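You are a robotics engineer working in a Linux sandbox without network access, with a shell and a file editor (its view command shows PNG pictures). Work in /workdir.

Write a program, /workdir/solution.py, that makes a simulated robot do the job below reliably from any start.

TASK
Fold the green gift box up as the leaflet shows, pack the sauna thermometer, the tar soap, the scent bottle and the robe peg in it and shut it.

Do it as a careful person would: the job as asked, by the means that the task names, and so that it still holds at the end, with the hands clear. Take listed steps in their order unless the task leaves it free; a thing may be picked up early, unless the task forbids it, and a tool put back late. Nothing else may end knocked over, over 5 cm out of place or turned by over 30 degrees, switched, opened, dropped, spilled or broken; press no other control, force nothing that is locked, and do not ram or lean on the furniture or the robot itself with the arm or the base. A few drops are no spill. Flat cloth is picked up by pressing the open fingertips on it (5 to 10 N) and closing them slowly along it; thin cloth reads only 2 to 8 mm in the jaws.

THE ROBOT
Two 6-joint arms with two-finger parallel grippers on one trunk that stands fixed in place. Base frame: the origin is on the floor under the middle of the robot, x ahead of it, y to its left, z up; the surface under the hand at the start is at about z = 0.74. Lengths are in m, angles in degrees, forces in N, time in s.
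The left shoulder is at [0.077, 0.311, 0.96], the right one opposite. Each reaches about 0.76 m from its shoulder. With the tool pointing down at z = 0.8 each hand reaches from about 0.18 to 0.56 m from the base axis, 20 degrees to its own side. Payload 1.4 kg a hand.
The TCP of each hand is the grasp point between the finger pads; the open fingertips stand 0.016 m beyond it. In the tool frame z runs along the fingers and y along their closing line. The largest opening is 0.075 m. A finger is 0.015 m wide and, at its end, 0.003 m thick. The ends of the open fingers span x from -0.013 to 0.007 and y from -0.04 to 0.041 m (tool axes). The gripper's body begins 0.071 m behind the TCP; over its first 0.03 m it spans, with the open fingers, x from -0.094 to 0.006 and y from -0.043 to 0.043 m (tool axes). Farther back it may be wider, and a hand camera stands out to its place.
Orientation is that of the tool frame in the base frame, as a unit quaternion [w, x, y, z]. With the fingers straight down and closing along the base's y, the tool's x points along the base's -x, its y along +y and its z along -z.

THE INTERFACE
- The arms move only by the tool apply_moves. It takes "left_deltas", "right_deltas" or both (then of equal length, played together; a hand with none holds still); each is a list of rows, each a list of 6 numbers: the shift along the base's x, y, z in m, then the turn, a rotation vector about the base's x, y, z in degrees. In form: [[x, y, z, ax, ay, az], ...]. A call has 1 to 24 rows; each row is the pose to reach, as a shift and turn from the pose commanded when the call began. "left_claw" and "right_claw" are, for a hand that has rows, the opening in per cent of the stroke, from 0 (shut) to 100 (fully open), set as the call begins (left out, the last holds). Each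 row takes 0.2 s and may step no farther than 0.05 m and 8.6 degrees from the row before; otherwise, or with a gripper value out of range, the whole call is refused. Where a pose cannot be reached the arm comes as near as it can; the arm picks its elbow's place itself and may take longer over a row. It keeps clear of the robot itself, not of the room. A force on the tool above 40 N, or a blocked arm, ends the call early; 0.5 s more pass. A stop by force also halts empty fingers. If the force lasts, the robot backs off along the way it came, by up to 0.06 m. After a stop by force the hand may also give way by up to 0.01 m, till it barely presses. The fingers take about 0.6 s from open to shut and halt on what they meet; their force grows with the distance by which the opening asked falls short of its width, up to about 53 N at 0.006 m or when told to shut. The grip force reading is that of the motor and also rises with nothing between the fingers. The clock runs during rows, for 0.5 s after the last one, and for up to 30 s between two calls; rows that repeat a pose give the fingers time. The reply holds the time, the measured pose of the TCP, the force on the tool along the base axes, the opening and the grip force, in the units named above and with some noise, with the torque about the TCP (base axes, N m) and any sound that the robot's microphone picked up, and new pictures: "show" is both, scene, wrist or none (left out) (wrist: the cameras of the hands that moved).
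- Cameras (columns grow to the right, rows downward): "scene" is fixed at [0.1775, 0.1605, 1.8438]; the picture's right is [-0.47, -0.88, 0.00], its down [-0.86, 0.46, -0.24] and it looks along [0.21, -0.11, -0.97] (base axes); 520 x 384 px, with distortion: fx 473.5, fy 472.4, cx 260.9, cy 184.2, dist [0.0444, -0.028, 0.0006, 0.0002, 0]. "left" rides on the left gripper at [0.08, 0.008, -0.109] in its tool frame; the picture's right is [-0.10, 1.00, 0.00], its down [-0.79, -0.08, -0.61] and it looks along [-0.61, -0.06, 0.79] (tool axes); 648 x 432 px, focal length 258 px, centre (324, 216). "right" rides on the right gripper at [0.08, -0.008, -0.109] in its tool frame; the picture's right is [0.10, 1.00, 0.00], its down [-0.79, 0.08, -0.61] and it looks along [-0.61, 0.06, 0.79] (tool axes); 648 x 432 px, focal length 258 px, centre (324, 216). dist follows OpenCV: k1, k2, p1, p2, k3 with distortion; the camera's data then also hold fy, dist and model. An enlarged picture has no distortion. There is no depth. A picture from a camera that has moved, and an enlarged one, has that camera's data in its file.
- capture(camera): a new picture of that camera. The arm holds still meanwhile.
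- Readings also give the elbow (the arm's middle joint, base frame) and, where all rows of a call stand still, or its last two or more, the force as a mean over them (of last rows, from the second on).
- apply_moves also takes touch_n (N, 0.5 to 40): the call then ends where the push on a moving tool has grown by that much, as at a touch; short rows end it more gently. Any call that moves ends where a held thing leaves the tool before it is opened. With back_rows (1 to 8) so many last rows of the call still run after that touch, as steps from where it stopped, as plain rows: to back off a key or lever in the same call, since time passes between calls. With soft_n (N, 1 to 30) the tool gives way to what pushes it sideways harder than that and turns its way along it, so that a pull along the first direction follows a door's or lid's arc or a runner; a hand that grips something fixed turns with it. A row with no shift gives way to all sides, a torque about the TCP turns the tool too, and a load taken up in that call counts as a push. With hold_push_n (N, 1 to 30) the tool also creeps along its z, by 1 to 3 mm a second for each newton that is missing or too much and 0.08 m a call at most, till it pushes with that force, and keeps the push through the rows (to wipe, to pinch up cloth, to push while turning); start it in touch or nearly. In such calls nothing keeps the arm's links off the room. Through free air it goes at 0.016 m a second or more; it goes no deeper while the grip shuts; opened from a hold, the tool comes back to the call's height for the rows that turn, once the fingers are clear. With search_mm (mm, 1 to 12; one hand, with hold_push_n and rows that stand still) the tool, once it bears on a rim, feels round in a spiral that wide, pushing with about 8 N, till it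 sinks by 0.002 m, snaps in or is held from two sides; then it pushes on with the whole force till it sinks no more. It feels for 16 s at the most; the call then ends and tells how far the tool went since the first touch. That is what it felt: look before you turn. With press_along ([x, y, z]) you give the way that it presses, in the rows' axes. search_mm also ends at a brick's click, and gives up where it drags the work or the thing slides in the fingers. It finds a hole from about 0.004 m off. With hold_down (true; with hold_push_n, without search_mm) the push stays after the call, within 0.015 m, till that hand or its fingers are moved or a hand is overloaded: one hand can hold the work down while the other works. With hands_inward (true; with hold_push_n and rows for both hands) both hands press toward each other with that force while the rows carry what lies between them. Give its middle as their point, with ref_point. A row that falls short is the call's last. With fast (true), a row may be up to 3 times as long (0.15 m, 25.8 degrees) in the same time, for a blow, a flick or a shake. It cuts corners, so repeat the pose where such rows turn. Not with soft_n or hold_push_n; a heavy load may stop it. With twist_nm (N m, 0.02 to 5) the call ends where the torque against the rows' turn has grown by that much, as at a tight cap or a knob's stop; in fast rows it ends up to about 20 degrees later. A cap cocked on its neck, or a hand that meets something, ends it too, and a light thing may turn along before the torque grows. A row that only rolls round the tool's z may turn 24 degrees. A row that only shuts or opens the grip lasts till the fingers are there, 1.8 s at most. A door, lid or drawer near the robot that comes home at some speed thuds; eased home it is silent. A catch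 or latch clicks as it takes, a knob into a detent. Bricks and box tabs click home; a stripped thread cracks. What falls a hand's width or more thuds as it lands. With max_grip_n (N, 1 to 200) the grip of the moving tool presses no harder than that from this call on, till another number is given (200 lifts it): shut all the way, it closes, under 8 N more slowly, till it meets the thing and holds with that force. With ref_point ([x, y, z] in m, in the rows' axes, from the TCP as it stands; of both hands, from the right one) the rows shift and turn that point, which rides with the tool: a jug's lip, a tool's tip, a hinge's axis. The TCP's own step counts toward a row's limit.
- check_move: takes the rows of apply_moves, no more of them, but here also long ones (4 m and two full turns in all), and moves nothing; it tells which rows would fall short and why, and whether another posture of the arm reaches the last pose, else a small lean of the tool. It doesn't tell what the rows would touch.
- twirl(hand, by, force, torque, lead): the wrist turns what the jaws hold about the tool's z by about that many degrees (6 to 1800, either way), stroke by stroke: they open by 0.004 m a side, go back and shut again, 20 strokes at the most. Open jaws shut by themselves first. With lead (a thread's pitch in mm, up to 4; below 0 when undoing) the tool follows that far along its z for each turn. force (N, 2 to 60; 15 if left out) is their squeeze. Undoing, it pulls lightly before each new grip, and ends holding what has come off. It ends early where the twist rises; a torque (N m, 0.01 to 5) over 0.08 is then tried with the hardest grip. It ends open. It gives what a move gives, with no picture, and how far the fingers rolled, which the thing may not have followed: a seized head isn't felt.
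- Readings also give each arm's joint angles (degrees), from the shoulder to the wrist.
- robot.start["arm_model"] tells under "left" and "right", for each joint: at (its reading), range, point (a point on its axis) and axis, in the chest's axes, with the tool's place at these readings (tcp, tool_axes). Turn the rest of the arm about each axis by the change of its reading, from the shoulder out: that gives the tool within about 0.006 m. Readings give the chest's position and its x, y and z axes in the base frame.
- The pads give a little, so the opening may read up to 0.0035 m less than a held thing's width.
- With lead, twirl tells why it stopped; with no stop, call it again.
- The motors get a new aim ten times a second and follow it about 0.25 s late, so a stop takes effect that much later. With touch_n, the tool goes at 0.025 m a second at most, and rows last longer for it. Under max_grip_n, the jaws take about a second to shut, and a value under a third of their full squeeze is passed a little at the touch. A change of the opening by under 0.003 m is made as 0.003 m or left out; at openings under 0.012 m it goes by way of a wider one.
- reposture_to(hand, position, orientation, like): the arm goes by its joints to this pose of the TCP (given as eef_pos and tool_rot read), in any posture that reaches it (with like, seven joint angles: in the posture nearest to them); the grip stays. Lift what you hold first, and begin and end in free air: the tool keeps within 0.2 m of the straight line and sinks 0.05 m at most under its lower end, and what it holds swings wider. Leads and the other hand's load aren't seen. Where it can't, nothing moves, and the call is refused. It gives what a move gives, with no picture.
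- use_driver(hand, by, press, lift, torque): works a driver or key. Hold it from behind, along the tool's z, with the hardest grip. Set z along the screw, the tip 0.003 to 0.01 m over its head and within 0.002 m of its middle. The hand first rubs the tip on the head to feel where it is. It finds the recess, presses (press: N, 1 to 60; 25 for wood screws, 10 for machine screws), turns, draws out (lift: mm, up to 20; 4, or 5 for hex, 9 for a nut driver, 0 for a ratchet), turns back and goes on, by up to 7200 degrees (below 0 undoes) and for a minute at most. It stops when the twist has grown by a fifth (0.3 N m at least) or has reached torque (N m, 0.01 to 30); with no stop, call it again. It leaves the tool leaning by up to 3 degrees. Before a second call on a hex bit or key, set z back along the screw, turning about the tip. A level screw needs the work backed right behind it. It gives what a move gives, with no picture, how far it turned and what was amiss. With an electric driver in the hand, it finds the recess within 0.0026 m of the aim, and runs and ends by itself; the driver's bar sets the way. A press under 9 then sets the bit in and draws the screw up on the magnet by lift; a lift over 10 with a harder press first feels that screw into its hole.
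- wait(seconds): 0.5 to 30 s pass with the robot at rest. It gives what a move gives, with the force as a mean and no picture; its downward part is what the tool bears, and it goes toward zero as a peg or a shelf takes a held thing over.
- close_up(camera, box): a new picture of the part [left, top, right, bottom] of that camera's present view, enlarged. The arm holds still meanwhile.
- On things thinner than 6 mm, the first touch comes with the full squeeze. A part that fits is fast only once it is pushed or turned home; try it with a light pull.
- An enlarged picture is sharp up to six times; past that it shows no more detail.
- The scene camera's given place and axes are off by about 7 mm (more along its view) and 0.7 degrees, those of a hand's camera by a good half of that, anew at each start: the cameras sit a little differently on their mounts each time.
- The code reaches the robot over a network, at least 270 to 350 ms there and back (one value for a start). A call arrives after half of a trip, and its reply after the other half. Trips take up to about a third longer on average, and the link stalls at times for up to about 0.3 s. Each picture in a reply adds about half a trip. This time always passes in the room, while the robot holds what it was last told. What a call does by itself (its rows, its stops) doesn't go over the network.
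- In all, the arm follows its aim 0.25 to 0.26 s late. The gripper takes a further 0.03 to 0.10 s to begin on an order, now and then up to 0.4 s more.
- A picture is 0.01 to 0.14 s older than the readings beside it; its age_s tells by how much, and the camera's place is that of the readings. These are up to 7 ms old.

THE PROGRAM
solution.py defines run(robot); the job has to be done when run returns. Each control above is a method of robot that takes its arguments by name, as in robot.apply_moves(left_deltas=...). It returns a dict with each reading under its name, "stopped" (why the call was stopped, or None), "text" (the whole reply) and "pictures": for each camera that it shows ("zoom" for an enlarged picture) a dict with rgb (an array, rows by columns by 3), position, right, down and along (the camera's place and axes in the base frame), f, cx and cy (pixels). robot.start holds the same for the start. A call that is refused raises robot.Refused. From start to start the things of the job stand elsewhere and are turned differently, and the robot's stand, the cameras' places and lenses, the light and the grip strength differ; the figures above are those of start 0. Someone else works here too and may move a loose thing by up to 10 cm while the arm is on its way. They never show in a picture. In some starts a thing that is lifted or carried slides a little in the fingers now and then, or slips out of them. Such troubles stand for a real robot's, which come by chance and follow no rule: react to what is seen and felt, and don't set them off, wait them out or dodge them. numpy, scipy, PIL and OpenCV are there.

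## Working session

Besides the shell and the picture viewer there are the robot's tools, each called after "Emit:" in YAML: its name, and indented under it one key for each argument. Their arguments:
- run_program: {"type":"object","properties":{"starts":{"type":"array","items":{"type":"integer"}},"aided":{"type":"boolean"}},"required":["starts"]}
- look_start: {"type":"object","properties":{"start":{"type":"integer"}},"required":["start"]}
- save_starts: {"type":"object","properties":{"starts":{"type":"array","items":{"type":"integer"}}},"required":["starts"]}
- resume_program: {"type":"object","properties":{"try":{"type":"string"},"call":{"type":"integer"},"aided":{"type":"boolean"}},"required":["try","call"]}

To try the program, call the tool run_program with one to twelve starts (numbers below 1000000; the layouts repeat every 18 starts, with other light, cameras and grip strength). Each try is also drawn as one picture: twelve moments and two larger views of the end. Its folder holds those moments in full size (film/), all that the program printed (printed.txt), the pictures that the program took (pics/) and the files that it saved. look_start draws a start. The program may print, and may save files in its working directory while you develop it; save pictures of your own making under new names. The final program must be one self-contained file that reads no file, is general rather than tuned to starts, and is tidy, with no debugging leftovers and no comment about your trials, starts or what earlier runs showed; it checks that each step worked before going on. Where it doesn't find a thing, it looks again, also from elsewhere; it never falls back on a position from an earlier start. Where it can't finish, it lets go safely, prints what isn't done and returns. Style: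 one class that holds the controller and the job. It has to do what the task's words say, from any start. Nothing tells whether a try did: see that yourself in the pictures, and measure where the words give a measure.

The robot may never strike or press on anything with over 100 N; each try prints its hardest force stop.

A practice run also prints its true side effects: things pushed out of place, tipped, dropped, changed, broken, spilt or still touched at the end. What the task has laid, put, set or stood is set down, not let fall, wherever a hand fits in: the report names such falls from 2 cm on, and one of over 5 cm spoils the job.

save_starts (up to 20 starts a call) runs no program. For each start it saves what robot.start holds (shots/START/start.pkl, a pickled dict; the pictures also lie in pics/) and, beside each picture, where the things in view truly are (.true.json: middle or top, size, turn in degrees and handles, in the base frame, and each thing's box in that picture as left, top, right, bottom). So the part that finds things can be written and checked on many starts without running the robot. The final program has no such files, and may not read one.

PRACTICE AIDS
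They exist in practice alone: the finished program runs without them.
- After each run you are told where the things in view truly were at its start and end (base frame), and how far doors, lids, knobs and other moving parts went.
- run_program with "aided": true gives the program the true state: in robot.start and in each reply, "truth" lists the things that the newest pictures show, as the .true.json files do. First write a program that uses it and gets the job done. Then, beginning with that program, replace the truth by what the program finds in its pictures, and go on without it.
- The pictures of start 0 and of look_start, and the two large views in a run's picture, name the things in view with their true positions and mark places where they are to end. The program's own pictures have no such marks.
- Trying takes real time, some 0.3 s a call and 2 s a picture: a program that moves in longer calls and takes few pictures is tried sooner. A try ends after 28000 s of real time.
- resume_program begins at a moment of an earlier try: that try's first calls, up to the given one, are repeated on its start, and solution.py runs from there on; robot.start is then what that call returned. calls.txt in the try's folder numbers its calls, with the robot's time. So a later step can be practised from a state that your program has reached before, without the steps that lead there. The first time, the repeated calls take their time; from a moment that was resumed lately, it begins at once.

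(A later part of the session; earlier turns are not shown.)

```bash
cd /workdir; sed -n 312,330p src/10_head.py; sed -n 1,25p src/20_arms.py; cat src/30_see.py
```

```text
                     (.02, .018), (-55, 33, 80), 20),
    'near side': Edge('near side', (84, 95), (R, .03, 1, 6), (L, -.01, -1, 10), (8, 22), 17,
                      (-.04, .02), (40, 33, 95), 20),
    'far wing': Edge('far wing', (93, 99), (L, .2, 1, -8), (L, .198, 1, -17), (8, 0), 6,
                     (.019, .258), (-62, 27, 80), 20),
    'near wing': Edge('near wing', (93, 97), (R, .2, 1, 6), (L, .195, -1, 20), (8, 22), 6,
                      (-.015, .26), (-10, 35, 78), 18),
    'flap': Edge('near wing', (42, 50), (R, 0, -1, 0), (R, 0, -1, 0), (12, 0), 4, (0, .185), (0, 35, -90), 18)}

# How far a panel is swept over, and where it then comes to rest.
SPRING_BACK = ((80, 102, 130, 153, 160, 172), (38, 53, 76, 89, 96, 104))

# Where each thing lies in the box.
SLOTS = {'sauna thermometer': (-.049, .002), 'tar soap': (.012, .026), 'scent bottle': (.062, .002),
         'robe peg': (.012, -.037)}


class Unfinished(Exception):
    """A part of the job that can't be done."""


class BoxPacker:
    """The arms' controller, the seeing and the job."""

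    def __init__(self, robot):
        self.robot = robot
        self.reply = robot.start
        self.box = None
        self.angles = dict.fromkeys(PANELS, 0.)
        self.loose = []
        self.clicks = 0
        self.leaflet = None
        self.things = {}
        self.set_up_arms(mirrored=False)

    # ------------------------------------------------------------------ the arms' model

    def set_up_arms(self, mirrored):
        start = self.robot.start
        self.mirrored = mirrored

    # ------------------------------------------------------------------ seeing the box

    @staticmethod
    def drawn(view, angles):
        """The mask of the box's green faces in a picture; view is the box frame in the camera's frame."""
        mask, frames = np.zeros((432, 648), np.uint8), list(panel_frames(angles).values())[1:]
        for number in np.argsort([frame[2] @ [*face.mean(0), 1] for frame, (face, _) in zip(frames, POLYGONS)]):
            frame, (face, cuts) = view @ frames[number], POLYGONS[number]
            for corners, colour in ((cuts, 0), (face[None] + Z * CARD * (frame[:3, 2] @ frame[:3, 3] < 0), 1)):
                pixels = np.clip(project(apply(frame, corners)) - .5, -4000, 4000) * 8
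                cv2.fillPoly(mask, pixels.astype(np.int32), colour, shift=3)
        return mask

    @staticmethod
    def rim_pixels(view, angles, numbers, points):
        """Pixels of points on numbered panels, on the faces that are turned to the camera."""
        frames = (view @ np.array(list(panel_frames(angles).values())[1:]))[numbers]
        facing = (frames[:, :3, 2] * frames[:, :3, 3]).sum(1, keepdims=True) < 0
        return project((frames[:, :3, :3] @ (points + facing * Z * CARD)[..., None])[..., 0] + frames[:, :3, 3])

    def outline(self, view, angles):
        """The rim points that lie on the box's outline in a picture, their pixels and outward normals."""
        mask, pixels = self.drawn(view, angles), self.rim_pixels(view, angles, RIM_PANEL, RIM)
        way = self.rim_pixels(view, angles, RIM_PANEL, RIM + RIM_WAY * .001) - pixels
        normals = way[:, ::-1] * [1, -1] / (np.linalg.norm(way, axis=1, keepdims=True) + 1e-9)
        steps = np.array([2.5, 4, 6])[:, None] * normals[:, None]
        ahead, behind = (~sample(mask, pixels[:, None] + sign * steps).any(1) for sign in (1, -1))
        normals[behind] *= -1
        keep = (ahead != behind) & in_picture(pixels) & (np.linalg.norm(way, axis=1) > .15)
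        return RIM_PANEL[keep], RIM[keep], pixels[keep], normals[keep]

    @staticmethod
    def edge_strengths(photo, pixels, normals, steps):
        """How sharply green card gives way to table at each step along the normals."""
        if not hasattr(photo, 'green'):
            photo.green = cv2.GaussianBlur(greenness(photo.rgb), (0, 0), .7)
            photo.red = cv2.GaussianBlur(photo.rgb[..., 0] - photo.rgb[..., 1], (0, 0), .6)
        spots = pixels[:, None] + normals[:, None] * steps[:, None]
        out = normals[:, None]
        rise = sample(photo.red, spots + out) - sample(photo.red, spots - out)
        card = sample(photo.green, spots - 3 * out) > .06
        table = sample(photo.green, spots + 3 * out) < -.02
        return rise * (card & table & in_picture(spots + 3 * out, 1))

    def fit(self, photos, scene, spread, most):
        """Fits the box's outline to photos.

        scene maps the unknowns, which are zero to within spread, to the box frame in each camera's frame
        and to the creases' angles. The outline may be off by most pixels. Gives the unknowns, their
        covariance and the number of points that fit.
        """
        values = np.zeros(len(spread))
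        for reach in (reach for reach in (60, 45, 30, 20, 12, 8, 5, 3, 3) if reach <= most):
            views, angles = scene(values)
            matches, expected = [], 0
            for photo, view in zip(photos, views):
                numbers, points, pixels, normals = self.outline(view, angles)
                steps = np.arange(-reach, reach + .1, .5)
                strength = (self.edge_strengths(photo, pixels, normals, steps) if len(points)
                            else np.zeros((0, len(steps))))
                best = np.clip(strength.argmax(1), 1, len(steps) - 2)
                low, peak, high = (strength[np.arange(len(best)), best + index] for index in (-1, 0, 1))
                offset = steps[best] + np.clip((low - high) / np.minimum(low - 2 * peak + high, -1e-6), -1, 1) / 4
                matches.append([part[peak > 8] for part in (numbers, points, pixels + normals * offset[:, None],
                                                            normals)])

            def misses(guess):
                views, angles = scene(guess)
                return np.concatenate([((target - self.rim_pixels(view, angles, numbers, points)) * normals).sum(1)
                                       for view, (numbers, points, target, normals) in zip(views, matches)])

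            miss = misses(values)
            slopes = np.array([(miss - misses(values + step)) * 100 for step in np.diag(spread) / 100]).T
            for _ in range(4):
                weight = 1 / (1 + (miss / max(.6, reach / 5)) ** 2)
                normal = slopes.T @ (slopes * weight[:, None]) + np.eye(len(spread))
                values = values + spread * np.linalg.solve(normal, slopes.T @ (weight * miss) - values / spread)
                miss = misses(values)
        return values, np.linalg.inv(normal) * np.outer(spread, spread), int((np.abs(miss) < 1).sum())

    def fit_blank(self, photo, box, most=60):
        """Finds the flat blank in the camera's own frame; gives the number of points that fit."""
        guess = inverse(self.camera(photo)) @ box

        def scene(values):
            return [pose(rotation(values[3:]), values[:3]) @ guess], {}

        values, photo.doubt, count = self.fit([photo], scene, np.repeat([.02, 6], 3), most)
        photo.view = scene(values)[0][0]
        return count

    def from_above(self, photo, image, height=0):
        """An image of a photo's size laid out on the table, and which cells it shows."""
        points = apply(inverse(self.camera(photo)), GRID + Z * height)
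        pixels = np.clip(project(points), -99, 999)
        free = sample(self.unhidden(photo), pixels) > 0
        return sample(image, pixels), in_picture(pixels) & free & (points[..., 2] > .05)

    def unhidden(self, photo):
        """The mask of the pixels that the hand's own gripper leaves free."""
        if not hasattr(photo, 'free'):
            photo.free = np.ones((432, 648), np.uint8)
            photo.free[305:, 185:490] = 0
            for side in (-1, 1):
                finger = [(x, side * (photo.width / 2 + y), TIP[2, 3] - depth)
                          for depth, thick in ((-.003, .006), (.03, .014), (.05, .024), (.075, .03))
                          for x in (.009, -.009 - 1.2 * depth) for y in (-.003, thick)]
                corners = project(apply(inverse(self.arms[photo.hand].mount), finger))
                cv2.fillConvexPoly(photo.free, cv2.convexHull(corners.astype(np.int32)), 0)
        return photo.free

    def share(self, photos, colour, height=0):
        """For each cell, in what share of the photos it shows a colour, and in how many it is seen."""
        votes = views = 0
        for photo in photos:
            green, warm = greenness(photo.rgb), warmth(photo.rgb)
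            shows = {'green': green > .08, 'white': (np.abs(green) < .08) & (warm < .075),
                     'table': (green < -.015) & (green > -.13) & (warm > .085)}[colour]
            shows, seen = self.from_above(photo, shows.astype(np.float32), height)
            votes, views = votes + shows * seen, views + seen
        return (votes / (views + .5)).astype(np.float32), views

    def find_leaflet(self, photos):
        """The leaflet's frame, or None."""
        rows = [(self.share(photos, colour, apply(LEAFLET_LEAN, [0, 0, up])[2])[0],
                 apply(LEAFLET_LEAN, [[0, y, up] for y in places]) + X * ahead)
                for (ahead, up), colour, places in LEAFLET_ROWS]
        found, best = None, .4 * sum(len(points) for _, points in rows)
        for yaw in np.arange(-90, 91, 1.5):
            score = 0
            for image, points in rows:
                for down, right in apply(pose(rotation(Z * yaw)), points)[:, :2] / CELL:
                    score = score + cv2.warpAffine(image, np.array([[1, 0, -right], [0, 1, -down]]), (400, 250))
            if score.max() > best:
                found, best = on_table(*GRID.reshape(-1, 3)[score.argmax(), :2], yaw) @ LEAFLET_LEAN, score.max()
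        return found

    def map_table(self, photos):
        """For each cell, how far it is from anything that is neither table nor the blank."""
        share, views = self.share(photos, 'table')
        blank = cv2.dilate(self.footprint(self.first_box, {}), np.ones((7, 7)))
        table = ndimage.binary_closing((share * (views + .5) > .6) | (blank > 0), iterations=2)
        labels = ndimage.label(ndimage.binary_opening(table, iterations=3))[0]
        table = labels == labels[cells(self.first_box[:3, 3])]
        if self.leaflet is not None:
            behind = apply(LEAFLET_LEAN @ inverse(self.leaflet), GRID)
            table &= (behind[..., 0] < 0) | (np.abs(behind[..., 1]) > LEAFLET[1, 1])
        return ndimage.distance_transform_edt(np.pad(ndimage.binary_fill_holes(table), 1))[1:-1, 1:-1] * CELL

    @staticmethod
    def footprint(box, angles, names=PANELS):
        """The cells of the table that these panels cover."""
        mask = np.zeros(GRID.shape[:2], np.uint8)
        frames = panel_frames(angles)
        for name in names:
            corners = apply(box @ frames[name], np.pad(PANELS[name].outline, ((0, 0), (0, 1))))
            cv2.fillPoly(mask, [np.round((corners - GRID[0, 0])[:, 1::-1] / CELL).astype(np.int32)], 1)
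        return mask

    def survey(self, further=False):
        """Photos of the whole table from both hands; further ones are taken from elsewhere."""
        stops = (((.2, .5, 70, 0), (.14, .54, 115, 0), (.45, .52, 20, 25), (.42, .3, -10, 30), (.34, .14, -50, 10))
                 if further else ((.27, .2, 0, 0), (.36, .2, 0, 22), (.38, .45, 10, 16), (.26, .47, 60, 0)))
        photos = []
        for x, y, yaw, tilt in stops:
            goals = {hand: tool([x, y * side, TABLE + .26], yaw * side, tilt, yaw * side) for hand, side in SIDE.items()}
            goals = {hand: goal if self.reaches(hand, goal) else self.rest(hand) for hand, goal in goals.items()}
            self.travel(goals, {L: 0, R: 0}, hold=2)
            photos += [self.photo(L), self.photo(R)]
        return photos

    def find_blank(self, photos):
        """The flat blank's pose, or None."""
        evidence = np.sign(self.share(photos, 'green')[0] - self.share(photos, 'table')[0])
        scores = []
        for yaw in range(0, 360, 4):
            mask = self.footprint(on_table(*GRID[125, 200, :2], yaw), {})[35:216, 110:291]
            score = cv2.filter2D(evidence, -1, 2. * mask - cv2.dilate(mask, np.ones((9, 9))))
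            scores.append((score.max() / mask.sum(), yaw, GRID.reshape(-1, 3)[score.argmax()]))
        best = max(scores, key=lambda entry: entry[0])
        other = max((entry for entry in scores if abs((entry[1] - best[1]) % 360 - 180) < 30),
                    key=lambda entry: entry[0])
        found, most = None, 150
        for _, yaw, place in (best, other):
            counts = [self.fit_blank(photo, on_table(*place[:2], yaw)) for photo in photos[:4]]
            if sum(counts) > most:
                most, photo = sum(counts), photos[np.argmax(counts)]
                box = self.camera(photo) @ photo.view
                found = on_table(*box[:2, 3], heading(box[:, 0]))
        return found

    # ------------------------------------------------------------------ calibration

    def sight_fingertips(self, hand):
        """Notes the directions in which the hand's camera sees its open fingertips."""
        arm = self.arms[hand]
        picture = self.robot.close_up(camera=arm.name, box=[216, 130, 432, 274])['pictures']['zoom']
        image = cv2.GaussianBlur(self.straightened(hand, picture), (0, 0), .75)
        centre = np.array([image.shape[1] - picture['cx'] if self.mirrored else picture['cx'], picture['cy']])
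        zoom = picture['f'] / FOCAL
        arm.apexes = np.array([(APEX + Y * arm.width / 2) * [1, side, 1] for side in (-1, 1)])
        arm.sights = []
        for column, row in centre + (project(apply(inverse(arm.mount), arm.apexes)) - CENTRE) * zoom:
            left, top = int(max(0, column - 24 * zoom)), int(max(0, row - 24 * zoom))
            window = image[top:int(row + 34 * zoom), left:int(column + 24 * zoom)]
            grey = (np.abs(greenness(window)) < .09) & (window[..., 1] < 1.45 * arm.white[1] + 12)
            labels = ndimage.label(ndimage.binary_opening(grey, np.ones((3, 3))))[0]
            rows, columns = np.nonzero(labels == np.bincount(labels[-1], labels[-1] > 0).argmax())
            apex = [left + columns[rows < rows.min() + 2.5 * zoom].mean() + .5, top + rows.min()]
            arm.sights.append((apex - centre) / zoom + CENTRE)

    def blank_photos(self, hand, count, chance):
        """Photos of the flat blank from varied postures of one arm."""
        photos, side = [], SIDE[hand]
        spots = (tool(apply(self.box, [0, y, .07]), -60 * side, tilt, -60 * side)
                 for tilt in (0, 20, 40) for y in (.07, .15, 0, .22, -.05, .28))
        self.travel({hand: next((spot for spot in spots if self.reaches(hand, spot, .03)), self.rest(hand))},
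                    {hand: STROKE}, hold=2)
        self.sight_fingertips(hand)
        for _ in range(3000):
            place = apply(self.box, chance.uniform([-.13, -.12, .07], [.13, .22, .13]))
            goal = tool(place, chance.uniform(-135, 45) * side, chance.uniform(0, 35), chance.uniform(0, 360))
            if place[1] * side < -.12 or not self.reaches(hand, goal, .035):
                continue
            view = inverse(goal @ inverse(TIP) @ self.arms[hand].mount) @ self.box
            pixels = self.outline(view, {})[2]
            if (pixels[:, 1] < 230).sum() < 170:
                continue
            self.travel({hand: goal}, {hand: 0}, hold=2)
            photos.append(self.photo(hand))
            if len(photos) == count:
                break
        self.park(hand)
        return photos

    def calibrate(self, photos, most):
        """Finds the joints' offsets, the cameras' mounts, the arms' bases and the blank's pose.

        Gives how many of the photos then agree.
        """
        box = self.box
        photos = [photo for photo in photos if self.fit_blank(photo, box, most) > 80]
        spread = np.r_[np.tile(np.repeat([2.5, .0045, .45, .005], [6, 3, 3, 3]), 2), .05, .05, 10]
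        least = np.diag(np.repeat([.0005, .09], 3) ** 2)
        whiten = [np.linalg.inv(np.linalg.cholesky(.3 * photo.doubt + least)) for photo in photos]

        def misses(scaled):
            values = scaled * spread
            self.box = box @ pose(rotation(Z * values[32]), (*values[30:32], 0))
            parts = [scaled]
            for hand, own in ((L, values[:15]), (R, values[15:30])):
                arm = self.arms[hand]
                arm.joints = arm.joints + own[:6] - arm.offset
                arm.offset, arm.base = own[:6], shift(*own[12:])
                arm.mount = MOUNT[hand] @ pose(rotation(own[9:12]), own[6:9])
                parts.append((project(apply(inverse(arm.mount), arm.apexes)) - arm.sights).ravel() / .26)
            for photo, weights in zip(photos, whiten):
                error = photo.view @ inverse(self.box) @ self.camera(photo)
                parts.append(weights @ np.r_[error[:3, 3], rotvec(error)])
            return np.concatenate(parts)

        def slopes(scaled):
            return np.array([misses(scaled + step) - misses(scaled - step) for step in np.eye(33) * .01]).T / .02

        best = least_squares(misses, np.zeros(33), slopes, loss='soft_l1', max_nfev=40)
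        self.last_errors = np.abs(misses(best.x)[41:]).reshape(-1, 6).max(1)
        return (self.last_errors < 10).sum()

    # ------------------------------------------------------------------ following the box

    def evidence(self, photo):
        """For each pixel, from 1 for green card to -1 for anything else; grippers count as 0."""
        green = greenness(photo.rgb)
        gripper = (np.abs(green) < .05) & (warmth(photo.rgb) < .04) & (photo.rgb[..., 1] < 1.6 * self.arms[photo.hand].white[1])
        green = np.clip((green - .04) / .06, -1, 1)
        return (green + cv2.dilate(green, cv2.getStructuringElement(cv2.MORPH_CROSS, (3, 3)))) / 2 * self.unhidden(photo) * ~gripper

    def measure(self, photos, names):
        """Notes the box's pose and the angles of the named creases."""
        views = [inverse(self.camera(photo)) @ self.box for photo in photos]
        evidence = list(map(self.evidence, photos))
        first, ways = np.array([0., 0, 0] + [self.angles[name] for name in names]), np.eye(3 + len(names))
        trades = [ways[3 + names.index(PANELS[name].parent)] - 1.3 * way for name, way in zip(names, ways[3:])
                  if PANELS[name].parent in names and 'ear' not in name]

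        def state(values):
            move = pose(rotation(Z * values[2] / 2.5), (*values[:2] / 1000, 0))
            return move, {**self.angles, **dict(zip(names, values[3:]))}

        def cover(values):
            move, angles = state(values)
            return (sum(image[self.drawn(view @ move, angles) > 0].sum() for view, image in zip(views, evidence))
                    - 15 * np.sqrt(np.abs(values - first)).sum())

        def climb(values, steps, ways):
            best = cover(values)
            for step, way, sign in product(steps, ways, (1, -1)):
                while (better := cover(values + sign * step * way)) > best:
                    values, best = values + sign * step * way, better
            return values

        def scene(changes):
            move, angles = state(values + changes[:len(values)])
            slips = changes[len(values):].reshape(-1, 6)
            return [pose(rotation(slip[3:]), slip[:3]) @ view @ move for slip, view in zip(slips, views)], angles

        values = first
        for _ in range(2):
            values = climb(values, (24, 12, 6, 3), ways[:3])
            for group in (*CHAINS, *([name] for name in names)):
                chosen = np.isin(['x', 'y', 'yaw', *names], group)
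                angles = range(-48 * (group[0] in EARS), 126, 6) if chosen.sum() == len(group) else ()
                values = max([values] + [np.where(chosen, angle, values) for angle in angles], key=cover)
            values = climb(values, (8, 4, 2), [*ways, *trades])
        spread = np.r_[np.full(len(values), 4.), np.tile(np.repeat([.0007, .15], 3), len(photos))]
        move, self.angles = state(values + self.fit(photos, scene, spread, 8)[0][:len(values)])
        self.box = self.box @ move

    def check_box(self, hand, names=()):
        """Makes sure that the box still lies where it was last seen, and notes the named creases' angles."""
        before = self.box
        self.measure([self.photo(hand)], names)
        seen, self.box = self.box, before
        if apart(before, seen)[0] > .015:
            raise RuntimeError('the box is not where it was')

    def observe(self):
        """Looks at the box with both hands and notes its pose and its creases' angles."""
        goals, upright, raised = {}, self.angles['front wall'] > 70, 'lid' in self.loose
        ears = any(name in EARS for name in self.loose)
        for hand, y in ((L, -.04 if upright and not raised else -.12), (R, .34 if raised else .22 if ears else .26)):
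            views = (self.over_box([0, y + out * SIDE[hand], up], -yaw * SIDE[hand])
                     for out in (0, .04, -.04) for up in (.17, .14) for yaw in (80, 50))
            goals[hand] = next((view for view in views if self.reaches(hand, view, .02)), self.rest(hand))
        self.travel(goals, dict.fromkeys(SIDE, 0 if ears else STROKE), hold=2)
        self.measure([self.photo(L), self.photo(R)], self.loose)
```

```bash
cd /workdir; cat src/35_things.py src/40_handle.py src/70_job.py src/90_run.py
```

```text
    # ------------------------------------------------------------------ seeing the things

    def likeness(self, name, photo, guesses, count, blur):
        """How like the thing a photo looks at each guess (x, y, yaw)."""
        model, camera = THINGS[name], self.camera(photo)
        image = cv2.GaussianBlur(photo.tones, (0, 0), .8 * blur * FOCAL / (camera[2, 3] - TABLE))
        known = sample(cv2.GaussianBlur(tones(model.image), (0, 0), blur * 1000), model.points[:count, :2] * 1000 + 70)
        sin, cos = sincos(guesses[:, 2])
        turns = np.array([[cos, sin], [-sin, cos]]).transpose(2, 0, 1) * np.diag(self.flip)[:2, None]
        facing = (model.outward[:count] @ turns @ (camera[:2, 3] - guesses[:, :2])[..., None])[..., 0] > 0
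        points = np.dstack([model.points[:count, :2] @ turns + guesses[:, None, :2],
                            TABLE + model.points[:count, 2] * ~facing])
        pixels = np.clip(project(apply(inverse(camera), points)), -99, 999)
        seen = (in_picture(pixels) * sample(self.unhidden(photo), pixels))[..., None].astype(np.float32)
        total = seen.sum(1, keepdims=True) + 1e-6
        found, known = ((part - (part * seen).sum(1, keepdims=True) / total) * seen
                        for part in (sample(image, pixels), known))
        match = 2 * (found * known).sum((1, 2)) / ((found ** 2 + known ** 2).sum((1, 2)) + .5)
        card, around = sample(photo.card, pixels), model.outward[:count].any(1)
        match += .2 * card[:, around].mean(1) - .7 * np.maximum(card[:, ~around].mean(1) - .1, 0)
        return match * np.minimum(.45 + .7 * seen.mean((1, 2)), 1)

    def spot_thing(self, name, photo, area):
        """The likeness and the guess (x, y, yaw) at which a photo shows the thing best."""
        photo.card = np.float32(greenness(photo.rgb) > .04)
        photo.tones = tones(np.where(photo.card[..., None], WOOD, photo.rgb))
        light = photo.tones[..., 0]
        contrast = cv2.GaussianBlur(np.abs(light - cv2.blur(light, (61, 61))), (0, 0), 7)
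        contrast, seen = self.from_above(photo, contrast, .022)
        sight = self.camera(photo)[:3, 3] - GRID
        contrast = (contrast * (seen & area & (sight[..., 2] > .48 * np.linalg.norm(sight, axis=2))))[::2, ::2].ravel()
        if not contrast.any():
            return 0, np.zeros(3)
        places = GRID[::2, ::2, :2].reshape(-1, 2)[np.argsort(-contrast)[:min(1000, np.count_nonzero(contrast))]]
        turning = not THINGS[name].round
        guesses = np.array([[*place, yaw] for place in places for yaw in range(0, 1 + 359 * turning, 15)])
        scores = self.likeness(name, photo, guesses, 120, .0035)
        steps = (np.array(list(np.ndindex(5, 5, 5))) - 2) * [1, 1, 1500 * turning]
        found = []
        for _ in range(4):
            guess = guesses[scores.argmax()]
            scores[(np.abs(guesses - guess) < [.02, .02, 40]).all(1)] = 0
            for size in (.003, .0015, .0007):
                fine = self.likeness(name, photo, guess + steps * size, None, size + .0005)
                guess = guess + steps[fine.argmax()] * size
            found.append((fine.max(), guess))
        return max(found, key=lambda entry: entry[0])

    def find_thing(self, name, photos, around=None):
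        """The thing's pose on the table or around a place, or None."""
        area = self.room > 0 if around is None else np.linalg.norm(GRID - around, axis=2) < .14
        for other, place in self.things.items():
            if other != name and place is not None:
                area &= np.linalg.norm(GRID - place[:3, 3], axis=2) > .03
        scores, guesses = map(np.array, zip(*(self.spot_thing(name, photo, area) for photo in photos)))
        near = np.linalg.norm(guesses[:, None, :2] - guesses[:, :2], axis=2) < .03
        best = np.argmax(near @ np.maximum(scores - .66, 0) ** 2 + scores / 1000)
        self.last_score = scores[best]
        return on_table(*guesses[best]) if scores[best] > .68 else None

    def search(self, names, photos=None):
        """Notes where these things lie; those that one survey doesn't show are sought in others."""
        photos = photos or self.survey()
        for further in (True, False, None):
            self.things.update({name: self.find_thing(name, photos) for name in names})
            names = [name for name in names if self.things[name] is None]
            if not names or further is None:
                break
            photos = self.survey(further)
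            self.overview += photos
            self.room = self.map_table(self.overview)
        if names:
            raise Unfinished(f'the {names[0]} is nowhere to be seen')

    # ------------------------------------------------------------------ placing the box

    def over_box(self, place, yaw=0, tilt=0, toward=0):
        """A hand's pose at a place in the box frame; the turns count from the box's far side."""
        return self.box @ tool(place, yaw + 180, tilt, toward + 180)

    def outermost_aims(self, station):
        """The hands and their aims that need the most room at a station."""
        for name, recipe in EDGES.items():
            if recipe.station == station:
                nip, sweep = self.crease(name, *recipe.nip[1:]), self.crease(name, *recipe.sweep[1:])
                yield from ((recipe.nip[0], self.pad(nip, -1, -.018, CARD, .065, roll, (0, -22))) for roll in (3, -26))
                yield recipe.sweep[0], self.pad(sweep, 1, sweep.length + .008, 0, STROKE, recipe.rolls[0], (0, -1))
                yield OTHER[recipe.sweep[0]], pushing(self.holding(recipe), -Z * recipe.force)
        for name, (hand, _) in EARS.items():
            if name.split()[0] + ' ears' == station:
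                yield from ((hand, self.at_ear(name, *where)) for where in ((-45, 0, .022), (-15,), (0,), (30,), (90,), (150,)))
                yield OTHER[hand], pushing(self.steadying(OTHER[hand]), -Z * 15)

    def lack_of_room(self, hand, aim):
        """How much room a hand lacks at an aim: to the leaflet, to the platform or in its own joints."""
        joints = self.solve(hand, aim[0], spare=3)
        if joints is None:
            return .05
        return max(.012 - self.off_leaflet(self.body(hand, joints)),
                   1.5 * (.02 - self.off_platform(hand, self.ahead(hand, joints, aim[1]))),
                   (joints[2] - 150) / 500, (45 - joints[2]) / 1000,
                   (apart(self.forward(hand, joints), aim[0])[1] - 6) / 1000)

    def plan_station(self, station):
        """The pose nearest to the wished one at which the box rests on the table and the hands have room."""
        (wish, angles), now = STATIONS[station], self.box
        frames = panel_frames(angles)
        corners = np.vstack([apply(frames[name], face) for name, (face, _) in zip(PANELS, POLYGONS)])
        props = [(x, y, 0) for x, y in (*product((-.08, .08), (-.07, .07)), (0, .2), (0, -.17))]
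        changes = (np.array(list(np.ndindex(31, 21, 9))) - [22, 10, 4]) * [.005, .015, 4]
        costs = ((changes / (.01, .03, 4)) ** 2).sum(1)
        best, least = None, np.inf
        for cost, change in zip(np.sort(costs), changes[np.argsort(costs)]):
            self.box = on_table(*wish + change)
            lacks = chain([.022 - self.room[cells(apply(self.box, props))].min(),
                           .008 - self.off_leaflet(np.pad(apply(self.box, corners), ((0, 0), (0, 1))))],
                          starmap(self.lack_of_room, self.outermost_aims(station)))
            while cost < least and (lack := next(lacks, None)) is not None:
                cost += (max(lack, 0) / .0015) ** 2
            if cost < least:
                best, least = self.box, cost
        self.box = now
        return best

    def plan_slide(self, hand, end):
        """A pose in the box frame at which a hand can slide the flat blank to its end pose, or None."""
        halfway = blend(self.box, end, .5)
        spots = (.26, .22, .17) if hand == R else (-.04,) if self.angles['front wall'] > 10 else (-.15, -.1, -.04)
        for tilt, y, x in product((0, 20, 35), spots, (0, -.05, .05)):
            place = apply(halfway, [x, y, CARD + .007 * sincos(tilt)[0]])
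            yaw = heading(place - SHOULDER[hand])
            touch = inverse(halfway) @ tool(place, yaw, tilt, yaw)
            if all(self.reaches(hand, box @ touch, .025) and self.room[cells((box @ touch)[:3, 3])] > .015
                   for box in (self.box, end)):
                return touch
        return None

    def slide_blank(self, target):
        """Slides the flat blank toward a pose under the shut fingertips, of both hands if they reach."""
        distance, angle = apart(self.box, target)
        most = min(1.2, .13 / (distance + .004 * angle))
        for hands, part in product(((L, R), (L,), (R,)), (most, most / 2, most / 4)):
            end = blend(self.box, target, part)
            touches = {hand: self.plan_slide(hand, end) for hand in hands}
            if all(touch is not None for touch in touches.values()):
                break
        else:
            raise RuntimeError('no hand can slide the box')
        starts, ends = ({hand: box @ touch for hand, touch in touches.items()} for box in (self.box, end))
        shifts = {hand: (ends[hand] - starts[hand])[:3, 3] for hand in hands}
        longest = np.linalg.norm(list(shifts.values()), axis=1).max()
        presses = {hand: -Z * (2 + 4 * np.linalg.norm(shifts[hand]) / longest) for hand in hands}
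        forces = {hand: presses[hand] + 3.2 * shifts[hand] / longest for hand in hands}
        self.approach(starts, dict.fromkeys(hands, 0))
        self.move({hand: [lifted(starts[hand], .004), pushing(starts[hand], presses[hand])] for hand in hands},
                  step=.02, ramp=3)
        self.move({hand: [pushing(blend(self.box, end, part) @ touches[hand], forces[hand]) for part in (0, .25, .5, .75, 1)]
                   for hand in hands}, step=.008, turn=3, hold=1)
        self.box = blend(self.box, end, .8)
        self.move({hand: [pushing(aim, presses[hand]), aim, self.raised(hand, aim, .07)] for hand, aim in ends.items()},
                  step=.02)

    def wall_grip(self, name, *where):
        """A hand's pose astride a wall that stands."""
        sin, cos = sincos(self.angles[name])
        return self.pad(self.crease(name, *where), 1, .024 * cos / sin - .003 * (name == 'front wall'), .024, 0, 0)[0]

    def shift_box(self, target):
        """Slides the box toward a pose, by one of its walls where a hand can grip one."""
        walls = ['front wall'] if self.angles['inner wall'] > 75 else [name for name in SIDES_UP if self.angles[name] > 70]
        for part, lean, hand, wall, along, finger in product((1, .5, .25), (0, 17, -17), SIDE, walls, (0, -.045, .045), (1, -1)):
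            start, end = self.wall_grip(wall, along, finger, lean), blend(self.box, target, part)
            stops = [blend(self.box, end, part) @ inverse(self.box) @ start for part in (0, .33, .67, 1)]
            if all(self.reaches(hand, lifted(stop, up), .005) for stop in stops[::3] for up in (0, .04)):
                break
        else:
            return self.slide_blank(target)
        self.approach({hand: start}, {hand: .03})
        self.go(hand, start)
        self.go(hand, start, jaw=0, grip=25, hold=2)
        self.go(hand, *stops, step=.015, turn=3, hold=1)
        self.box = end
        self.go(hand, stops[-1], stops[-1], jaw=.028, grip=200, hold=2)
        self.go(hand, self.raised(hand, stops[-1], .08), step=.02)

    def place_box(self, station):
        target = self.stations[station]
        self.achieve(None, lambda: self.shift_box(target), lambda: np.less(apart(self.box, target), (.006, 2.5)).all(), 8)

    def approach(self, aims, jaws, height=.07):
        """Brings hands over their aims at the box; a hand with no aim goes aside."""
        self.travel({hand: self.raised(hand, aims[hand], height) if hand in aims else self.rest(hand)
                     for hand in SIDE}, jaws, hold=1)
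        self.check_box(next(iter(aims)))

    # ------------------------------------------------------------------ handling the things

    def packed(self, name):
        x, y, _ = apply(inverse(self.box), self.things[name][:3, 3])
        return abs(x) < .1 and abs(y) < .08 and self.angles['inner wall'] > 60

    def free_room(self, name):
        """For each cell, how much room the thing would have there."""
        room = np.minimum(self.room, ndimage.distance_transform_edt(1 - self.footprint(self.box, self.angles)) * CELL)
        for other, place in self.things.items():
            if other != name:
                room = np.minimum(room, np.linalg.norm(GRID - place[:3, 3], axis=2) - THINGS[other].radius)
        return room - THINGS[name].radius

    def plan_carry(self, name, targets, lift, tilts):
        """The best hand, its pose in the thing's frame, the thing's goal and the lift, or None."""
        model, place, plans = THINGS[name], self.things[name], []
        for tilt, yaw, hand in product(tilts, range(0, 360, 30 if model.round else 180), SIDE):
            def reachable(frame):
                return all(self.reaches(hand, lifted(frame @ grip, up)) for up in (0, lift))

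            grip = tool(model.grip + Z * .007 * abs(sincos(tilt)[0]), yaw, tilt, yaw)
            if np.linalg.norm(place[:3, 3] - SHOULDER[hand]) < .62 and reachable(place):
                twist = np.abs(self.solve(hand, place @ grip) - self.arms[hand].home)[5] / 400
                for cost, spot, turn in targets(hand):
                    goal = pose(rotation(Z * (turn - yaw)), spot)
                    if reachable(goal):
                        plans.append((cost + abs(tilt) / 100 + twist, hand, grip, goal, lift))
                        break
        return min(plans, key=lambda plan: plan[0])[1:] if plans else None

    def plan_pull(self, name):
        """The hand, and its pose on top of a thing that no hand can grip."""
        top = apply(self.things[name], THINGS[name].grip * [2, 0, 0] + Z * THINGS[name].top)
        for tilt, hand, turn in product((20, 0, -20, 30, -35, 40, 50), SIDE, (0, -25, 25, -50, 50)):
            yaw = heading(top - SHOULDER[hand]) + turn
            touch = tool(top + Z * .005 * abs(sincos(tilt)[0]), yaw, tilt, yaw)
            if self.reaches(hand, touch, 0) and self.reaches(hand, lifted(touch, .04), 0):
                return hand, inverse(self.things[name]) @ touch, None, 0
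        raise Unfinished(f'the {name} lies out of reach')

    def pull(self, name, hand, touch):
        """Draws a thing nearer under the shut fingertips."""
        start = self.things[name][:3, 3]
        room = self.free_room(name)

        def cost(end):
            squeeze = np.maximum(.01 - room[cells(np.linspace(start, end, 8)[2:])], 0)
            return abs(np.linalg.norm(end - SHOULDER[hand]) - .42) + 4 * squeeze.mean() + 4 * squeeze[-1]

        ends = [start + rotation(Z * turn) @ X * far for turn in range(0, 360, 15) for far in (.06, .1, .14, .18)]
        end = next(end for end in sorted(ends, key=cost) + [start] if self.reaches(hand, shift(*end - start) @ touch, 0))
        aim, drag = shift(*end - start) @ touch, 1.5 * unit(end - start + Z * 1e-4)
        self.go(hand, lifted(touch, .006), touch, pushing(touch, -4 * Z), jaw=0, ramp=2)
        self.go(hand, pushing(touch, drag - 4 * Z), pushing(aim, drag - 4 * Z), aim, lifted(aim, .04), step=.01)
        self.things[name] = shift(*end - start) @ self.things[name]

    def carry(self, name, hand, grip, goal, lift):
        model, arm = THINGS[name], self.arms[hand]
        start, end = self.things[name] @ grip, goal @ grip
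        self.go(hand, lifted(start, .035), start, jaw=model.width + .026)
        self.go(hand, start, jaw=0, grip=25, hold=3)
        if abs(arm.width - model.width) > .007:
            raise RuntimeError(f'the {name} is not in the fingers')
        self.go(hand, lifted(start, lift))
        self.travel({hand: lifted(end, lift)}, height=end[2, 3] - TABLE + lift, grip=None, step=.025)
        self.things[name] = goal
        self.go(hand, lifted(end, .008), step=.012)
        self.go(hand, pushing(end, -2 * Z), step=.004, hold=1)
        self.go(hand, end, jaw=arm.width + .009, grip=200, hold=2)
        self.go(hand, lifted(end, .03), self.raised(hand, end, .08), step=.012)

    def parking(self, name, hand):
        """Free spots off the box's way for a thing: the cost, the place and the hand's yaw there."""
        reach = np.linalg.norm(GRID - SHOULDER[hand], axis=2)
        cost = (np.linalg.norm(GRID - self.things[name][:3, 3], axis=2) / 4 + 3 * np.maximum(reach - .42, 0)
                + 8 * np.maximum(.05 - self.free_room(name), 0) + 9 * (reach < .27)
                + 9 * ((GRID[..., 0] < .29) & (np.abs(GRID[..., 1]) < .53))
                + 20 * np.maximum(THINGS[name].radius + .055 - self.aside, 0))[::5, ::5].ravel()
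        places = GRID[::5, ::5].reshape(-1, 3)
        return [(cost[index], places[index], heading(places[index] - SHOULDER[hand])) for index in np.argsort(cost)[:25]]

    def bring(self, name, slot=None):
        """Takes a thing to its slot, else to a free spot, else draws it nearer; it is looked at before and after."""
        for _ in range(4):
            place = self.things[name]
            hand, grip, goal, lift = (slot and self.plan_carry(name, slot, .066, (0, 15))
                                      or self.plan_carry(name, cache(partial(self.parking, name)), .042, (0, -15, 15, 30, -30))
                                      or self.plan_pull(name))
            self.travel({hand: self.raised(hand, place @ grip, .09), OTHER[hand]: self.rest(OTHER[hand])},
                        {hand: STROKE}, hold=2)
            self.look_at(name, hand)
            if np.less(apart(place, self.things[name]), (.02, 15)).all():
                break
        else:
            raise RuntimeError(f'the {name} is seen in another place each time')
        if goal is None:
            self.pull(name, hand, self.things[name] @ grip)
        else:
            self.carry(name, hand, grip, goal, lift)
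        self.go(hand, self.raised(hand, self.goal(hand), .12), jaw=STROKE, hold=2)
        self.look_at(name, hand)

    def look_at(self, name, hand):
        """Notes where a thing lies that should be under a hand."""
        place = self.find_thing(name, [self.photo(hand)], self.things[name][:3, 3])
        if place is None:
            self.search([name])
        else:
            self.things[name] = place

    def clear_table(self):
        """Moves the things aside that lie where the box will be worked on."""
        stops = [self.box, *self.stations.values()]
        used = sum(self.footprint(blend(start, end, part), angles) for part in (.25, .5, .75, 1)
                   for start, end, (_, angles) in zip(stops, stops[1:], STATIONS.values()))
        self.aside = ndimage.distance_transform_edt(used == 0) * CELL

        def margin(name):
            return self.aside[cells(self.things[name][:3, 3])] - THINGS[name].radius

        for name in sorted(THINGS, key=margin, reverse=True):
            self.achieve(f'the {name} is in the way', lambda: self.bring(name), lambda: margin(name) > .035, look=False)

    def pack(self, name):
        def slot(hand):
            yaw = heading(-self.box[:, 0]) - (0 if THINGS[name].round else 90 * SIDE[hand])
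            return [(0, apply(self.box, [*SLOTS[name], CARD]), yaw)]

        def done():
            place = inverse(self.box) @ self.things[name]
            askew = 0 if THINGS[name].round else abs(place[0, 0])
            return np.linalg.norm(place[:2, 3] - SLOTS[name]) < .014 and askew < .3

        self.loose = []
        self.achieve(f'the {name} is not packed', lambda: self.bring(name, slot), done)

    # ------------------------------------------------------------------ the job

    def attempt(self, act):
        """Does something, and lets go if it goes wrong; tells whether it went well."""
        try:
            act()
            return True
        except RuntimeError as trouble:
            self.note(trouble)
            self.let_go()
            return False

    def insist(self, act):
        if not any(self.attempt(act) for _ in range(3)):
            raise Unfinished('the arms are hindered')

    def achieve(self, failure, act, done, tries=5, look=True):
        """Acts and looks again till something is done; with no failure named, the job goes on without it."""
        for _ in range(tries):
            if done():
                return
            self.attempt(act)
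            if look:
                self.insist(self.observe)
        if failure and not done():
            raise Unfinished(failure)

    def note(self, trouble):
        print('Trying again:', trouble)

    def locate_blank(self):
        for further in (False, True, False):
            self.overview = self.survey(further)
            self.box = self.find_blank(self.overview)
            if self.box is not None:
                self.leaflet = self.find_leaflet(self.overview)
                return
        raise Unfinished('the flat box is nowhere to be seen')

    def look_around(self):
        """Finds the blank, calibrates the arms on it, and maps the table."""
        self.locate_blank()
        if self.box[1, 1] > 0:
            self.leaflet = None
            self.set_up_arms(mirrored=True)
            self.let_go()
            self.locate_blank()
        chance = np.random.default_rng(0)
        for last in (False, False, True):
            self.park(L, R)
            photos = [photo for hand in SIDE for photo in self.blank_photos(hand, 10, chance)]
            agreeing = [self.calibrate(photos, most) for most in (60, 30, 8)]
            if agreeing[-1] >= 17 or last:
                break
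            self.locate_blank()
        self.first_box, self.leaflet = self.box, self.find_leaflet(self.overview)
        survey, self.overview = self.overview, self.overview + photos
        self.room = self.map_table(self.overview)
        self.search(list(THINGS), survey)
        self.stations = {station: self.plan_station(station) for station in STATIONS}

    def steps(self):
        return [self.look_around, self.clear_table, self.observe,
                partial(self.fold_edge, 'far side'), partial(self.fold_edge, 'near side'),
                partial(self.fold_ears, 'far'), partial(self.fold_ears, 'near'), self.fold_front,
                partial(self.fold_edge, 'far wing'), partial(self.fold_edge, 'near wing'), partial(self.fold_edge, 'flap'),
                partial(self.place_box, 'lid'), *(partial(self.pack, name) for name in THINGS),
                self.close_lid, partial(self.park, L, R)]

    def run(self):
        try:
            for step in self.steps():
                self.insist(step)
        except (Unfinished, self.robot.Refused) as trouble:
            self.let_go()
            print('The job is not finished:', trouble)


def run(robot):
    BoxPacker(robot).run()
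```

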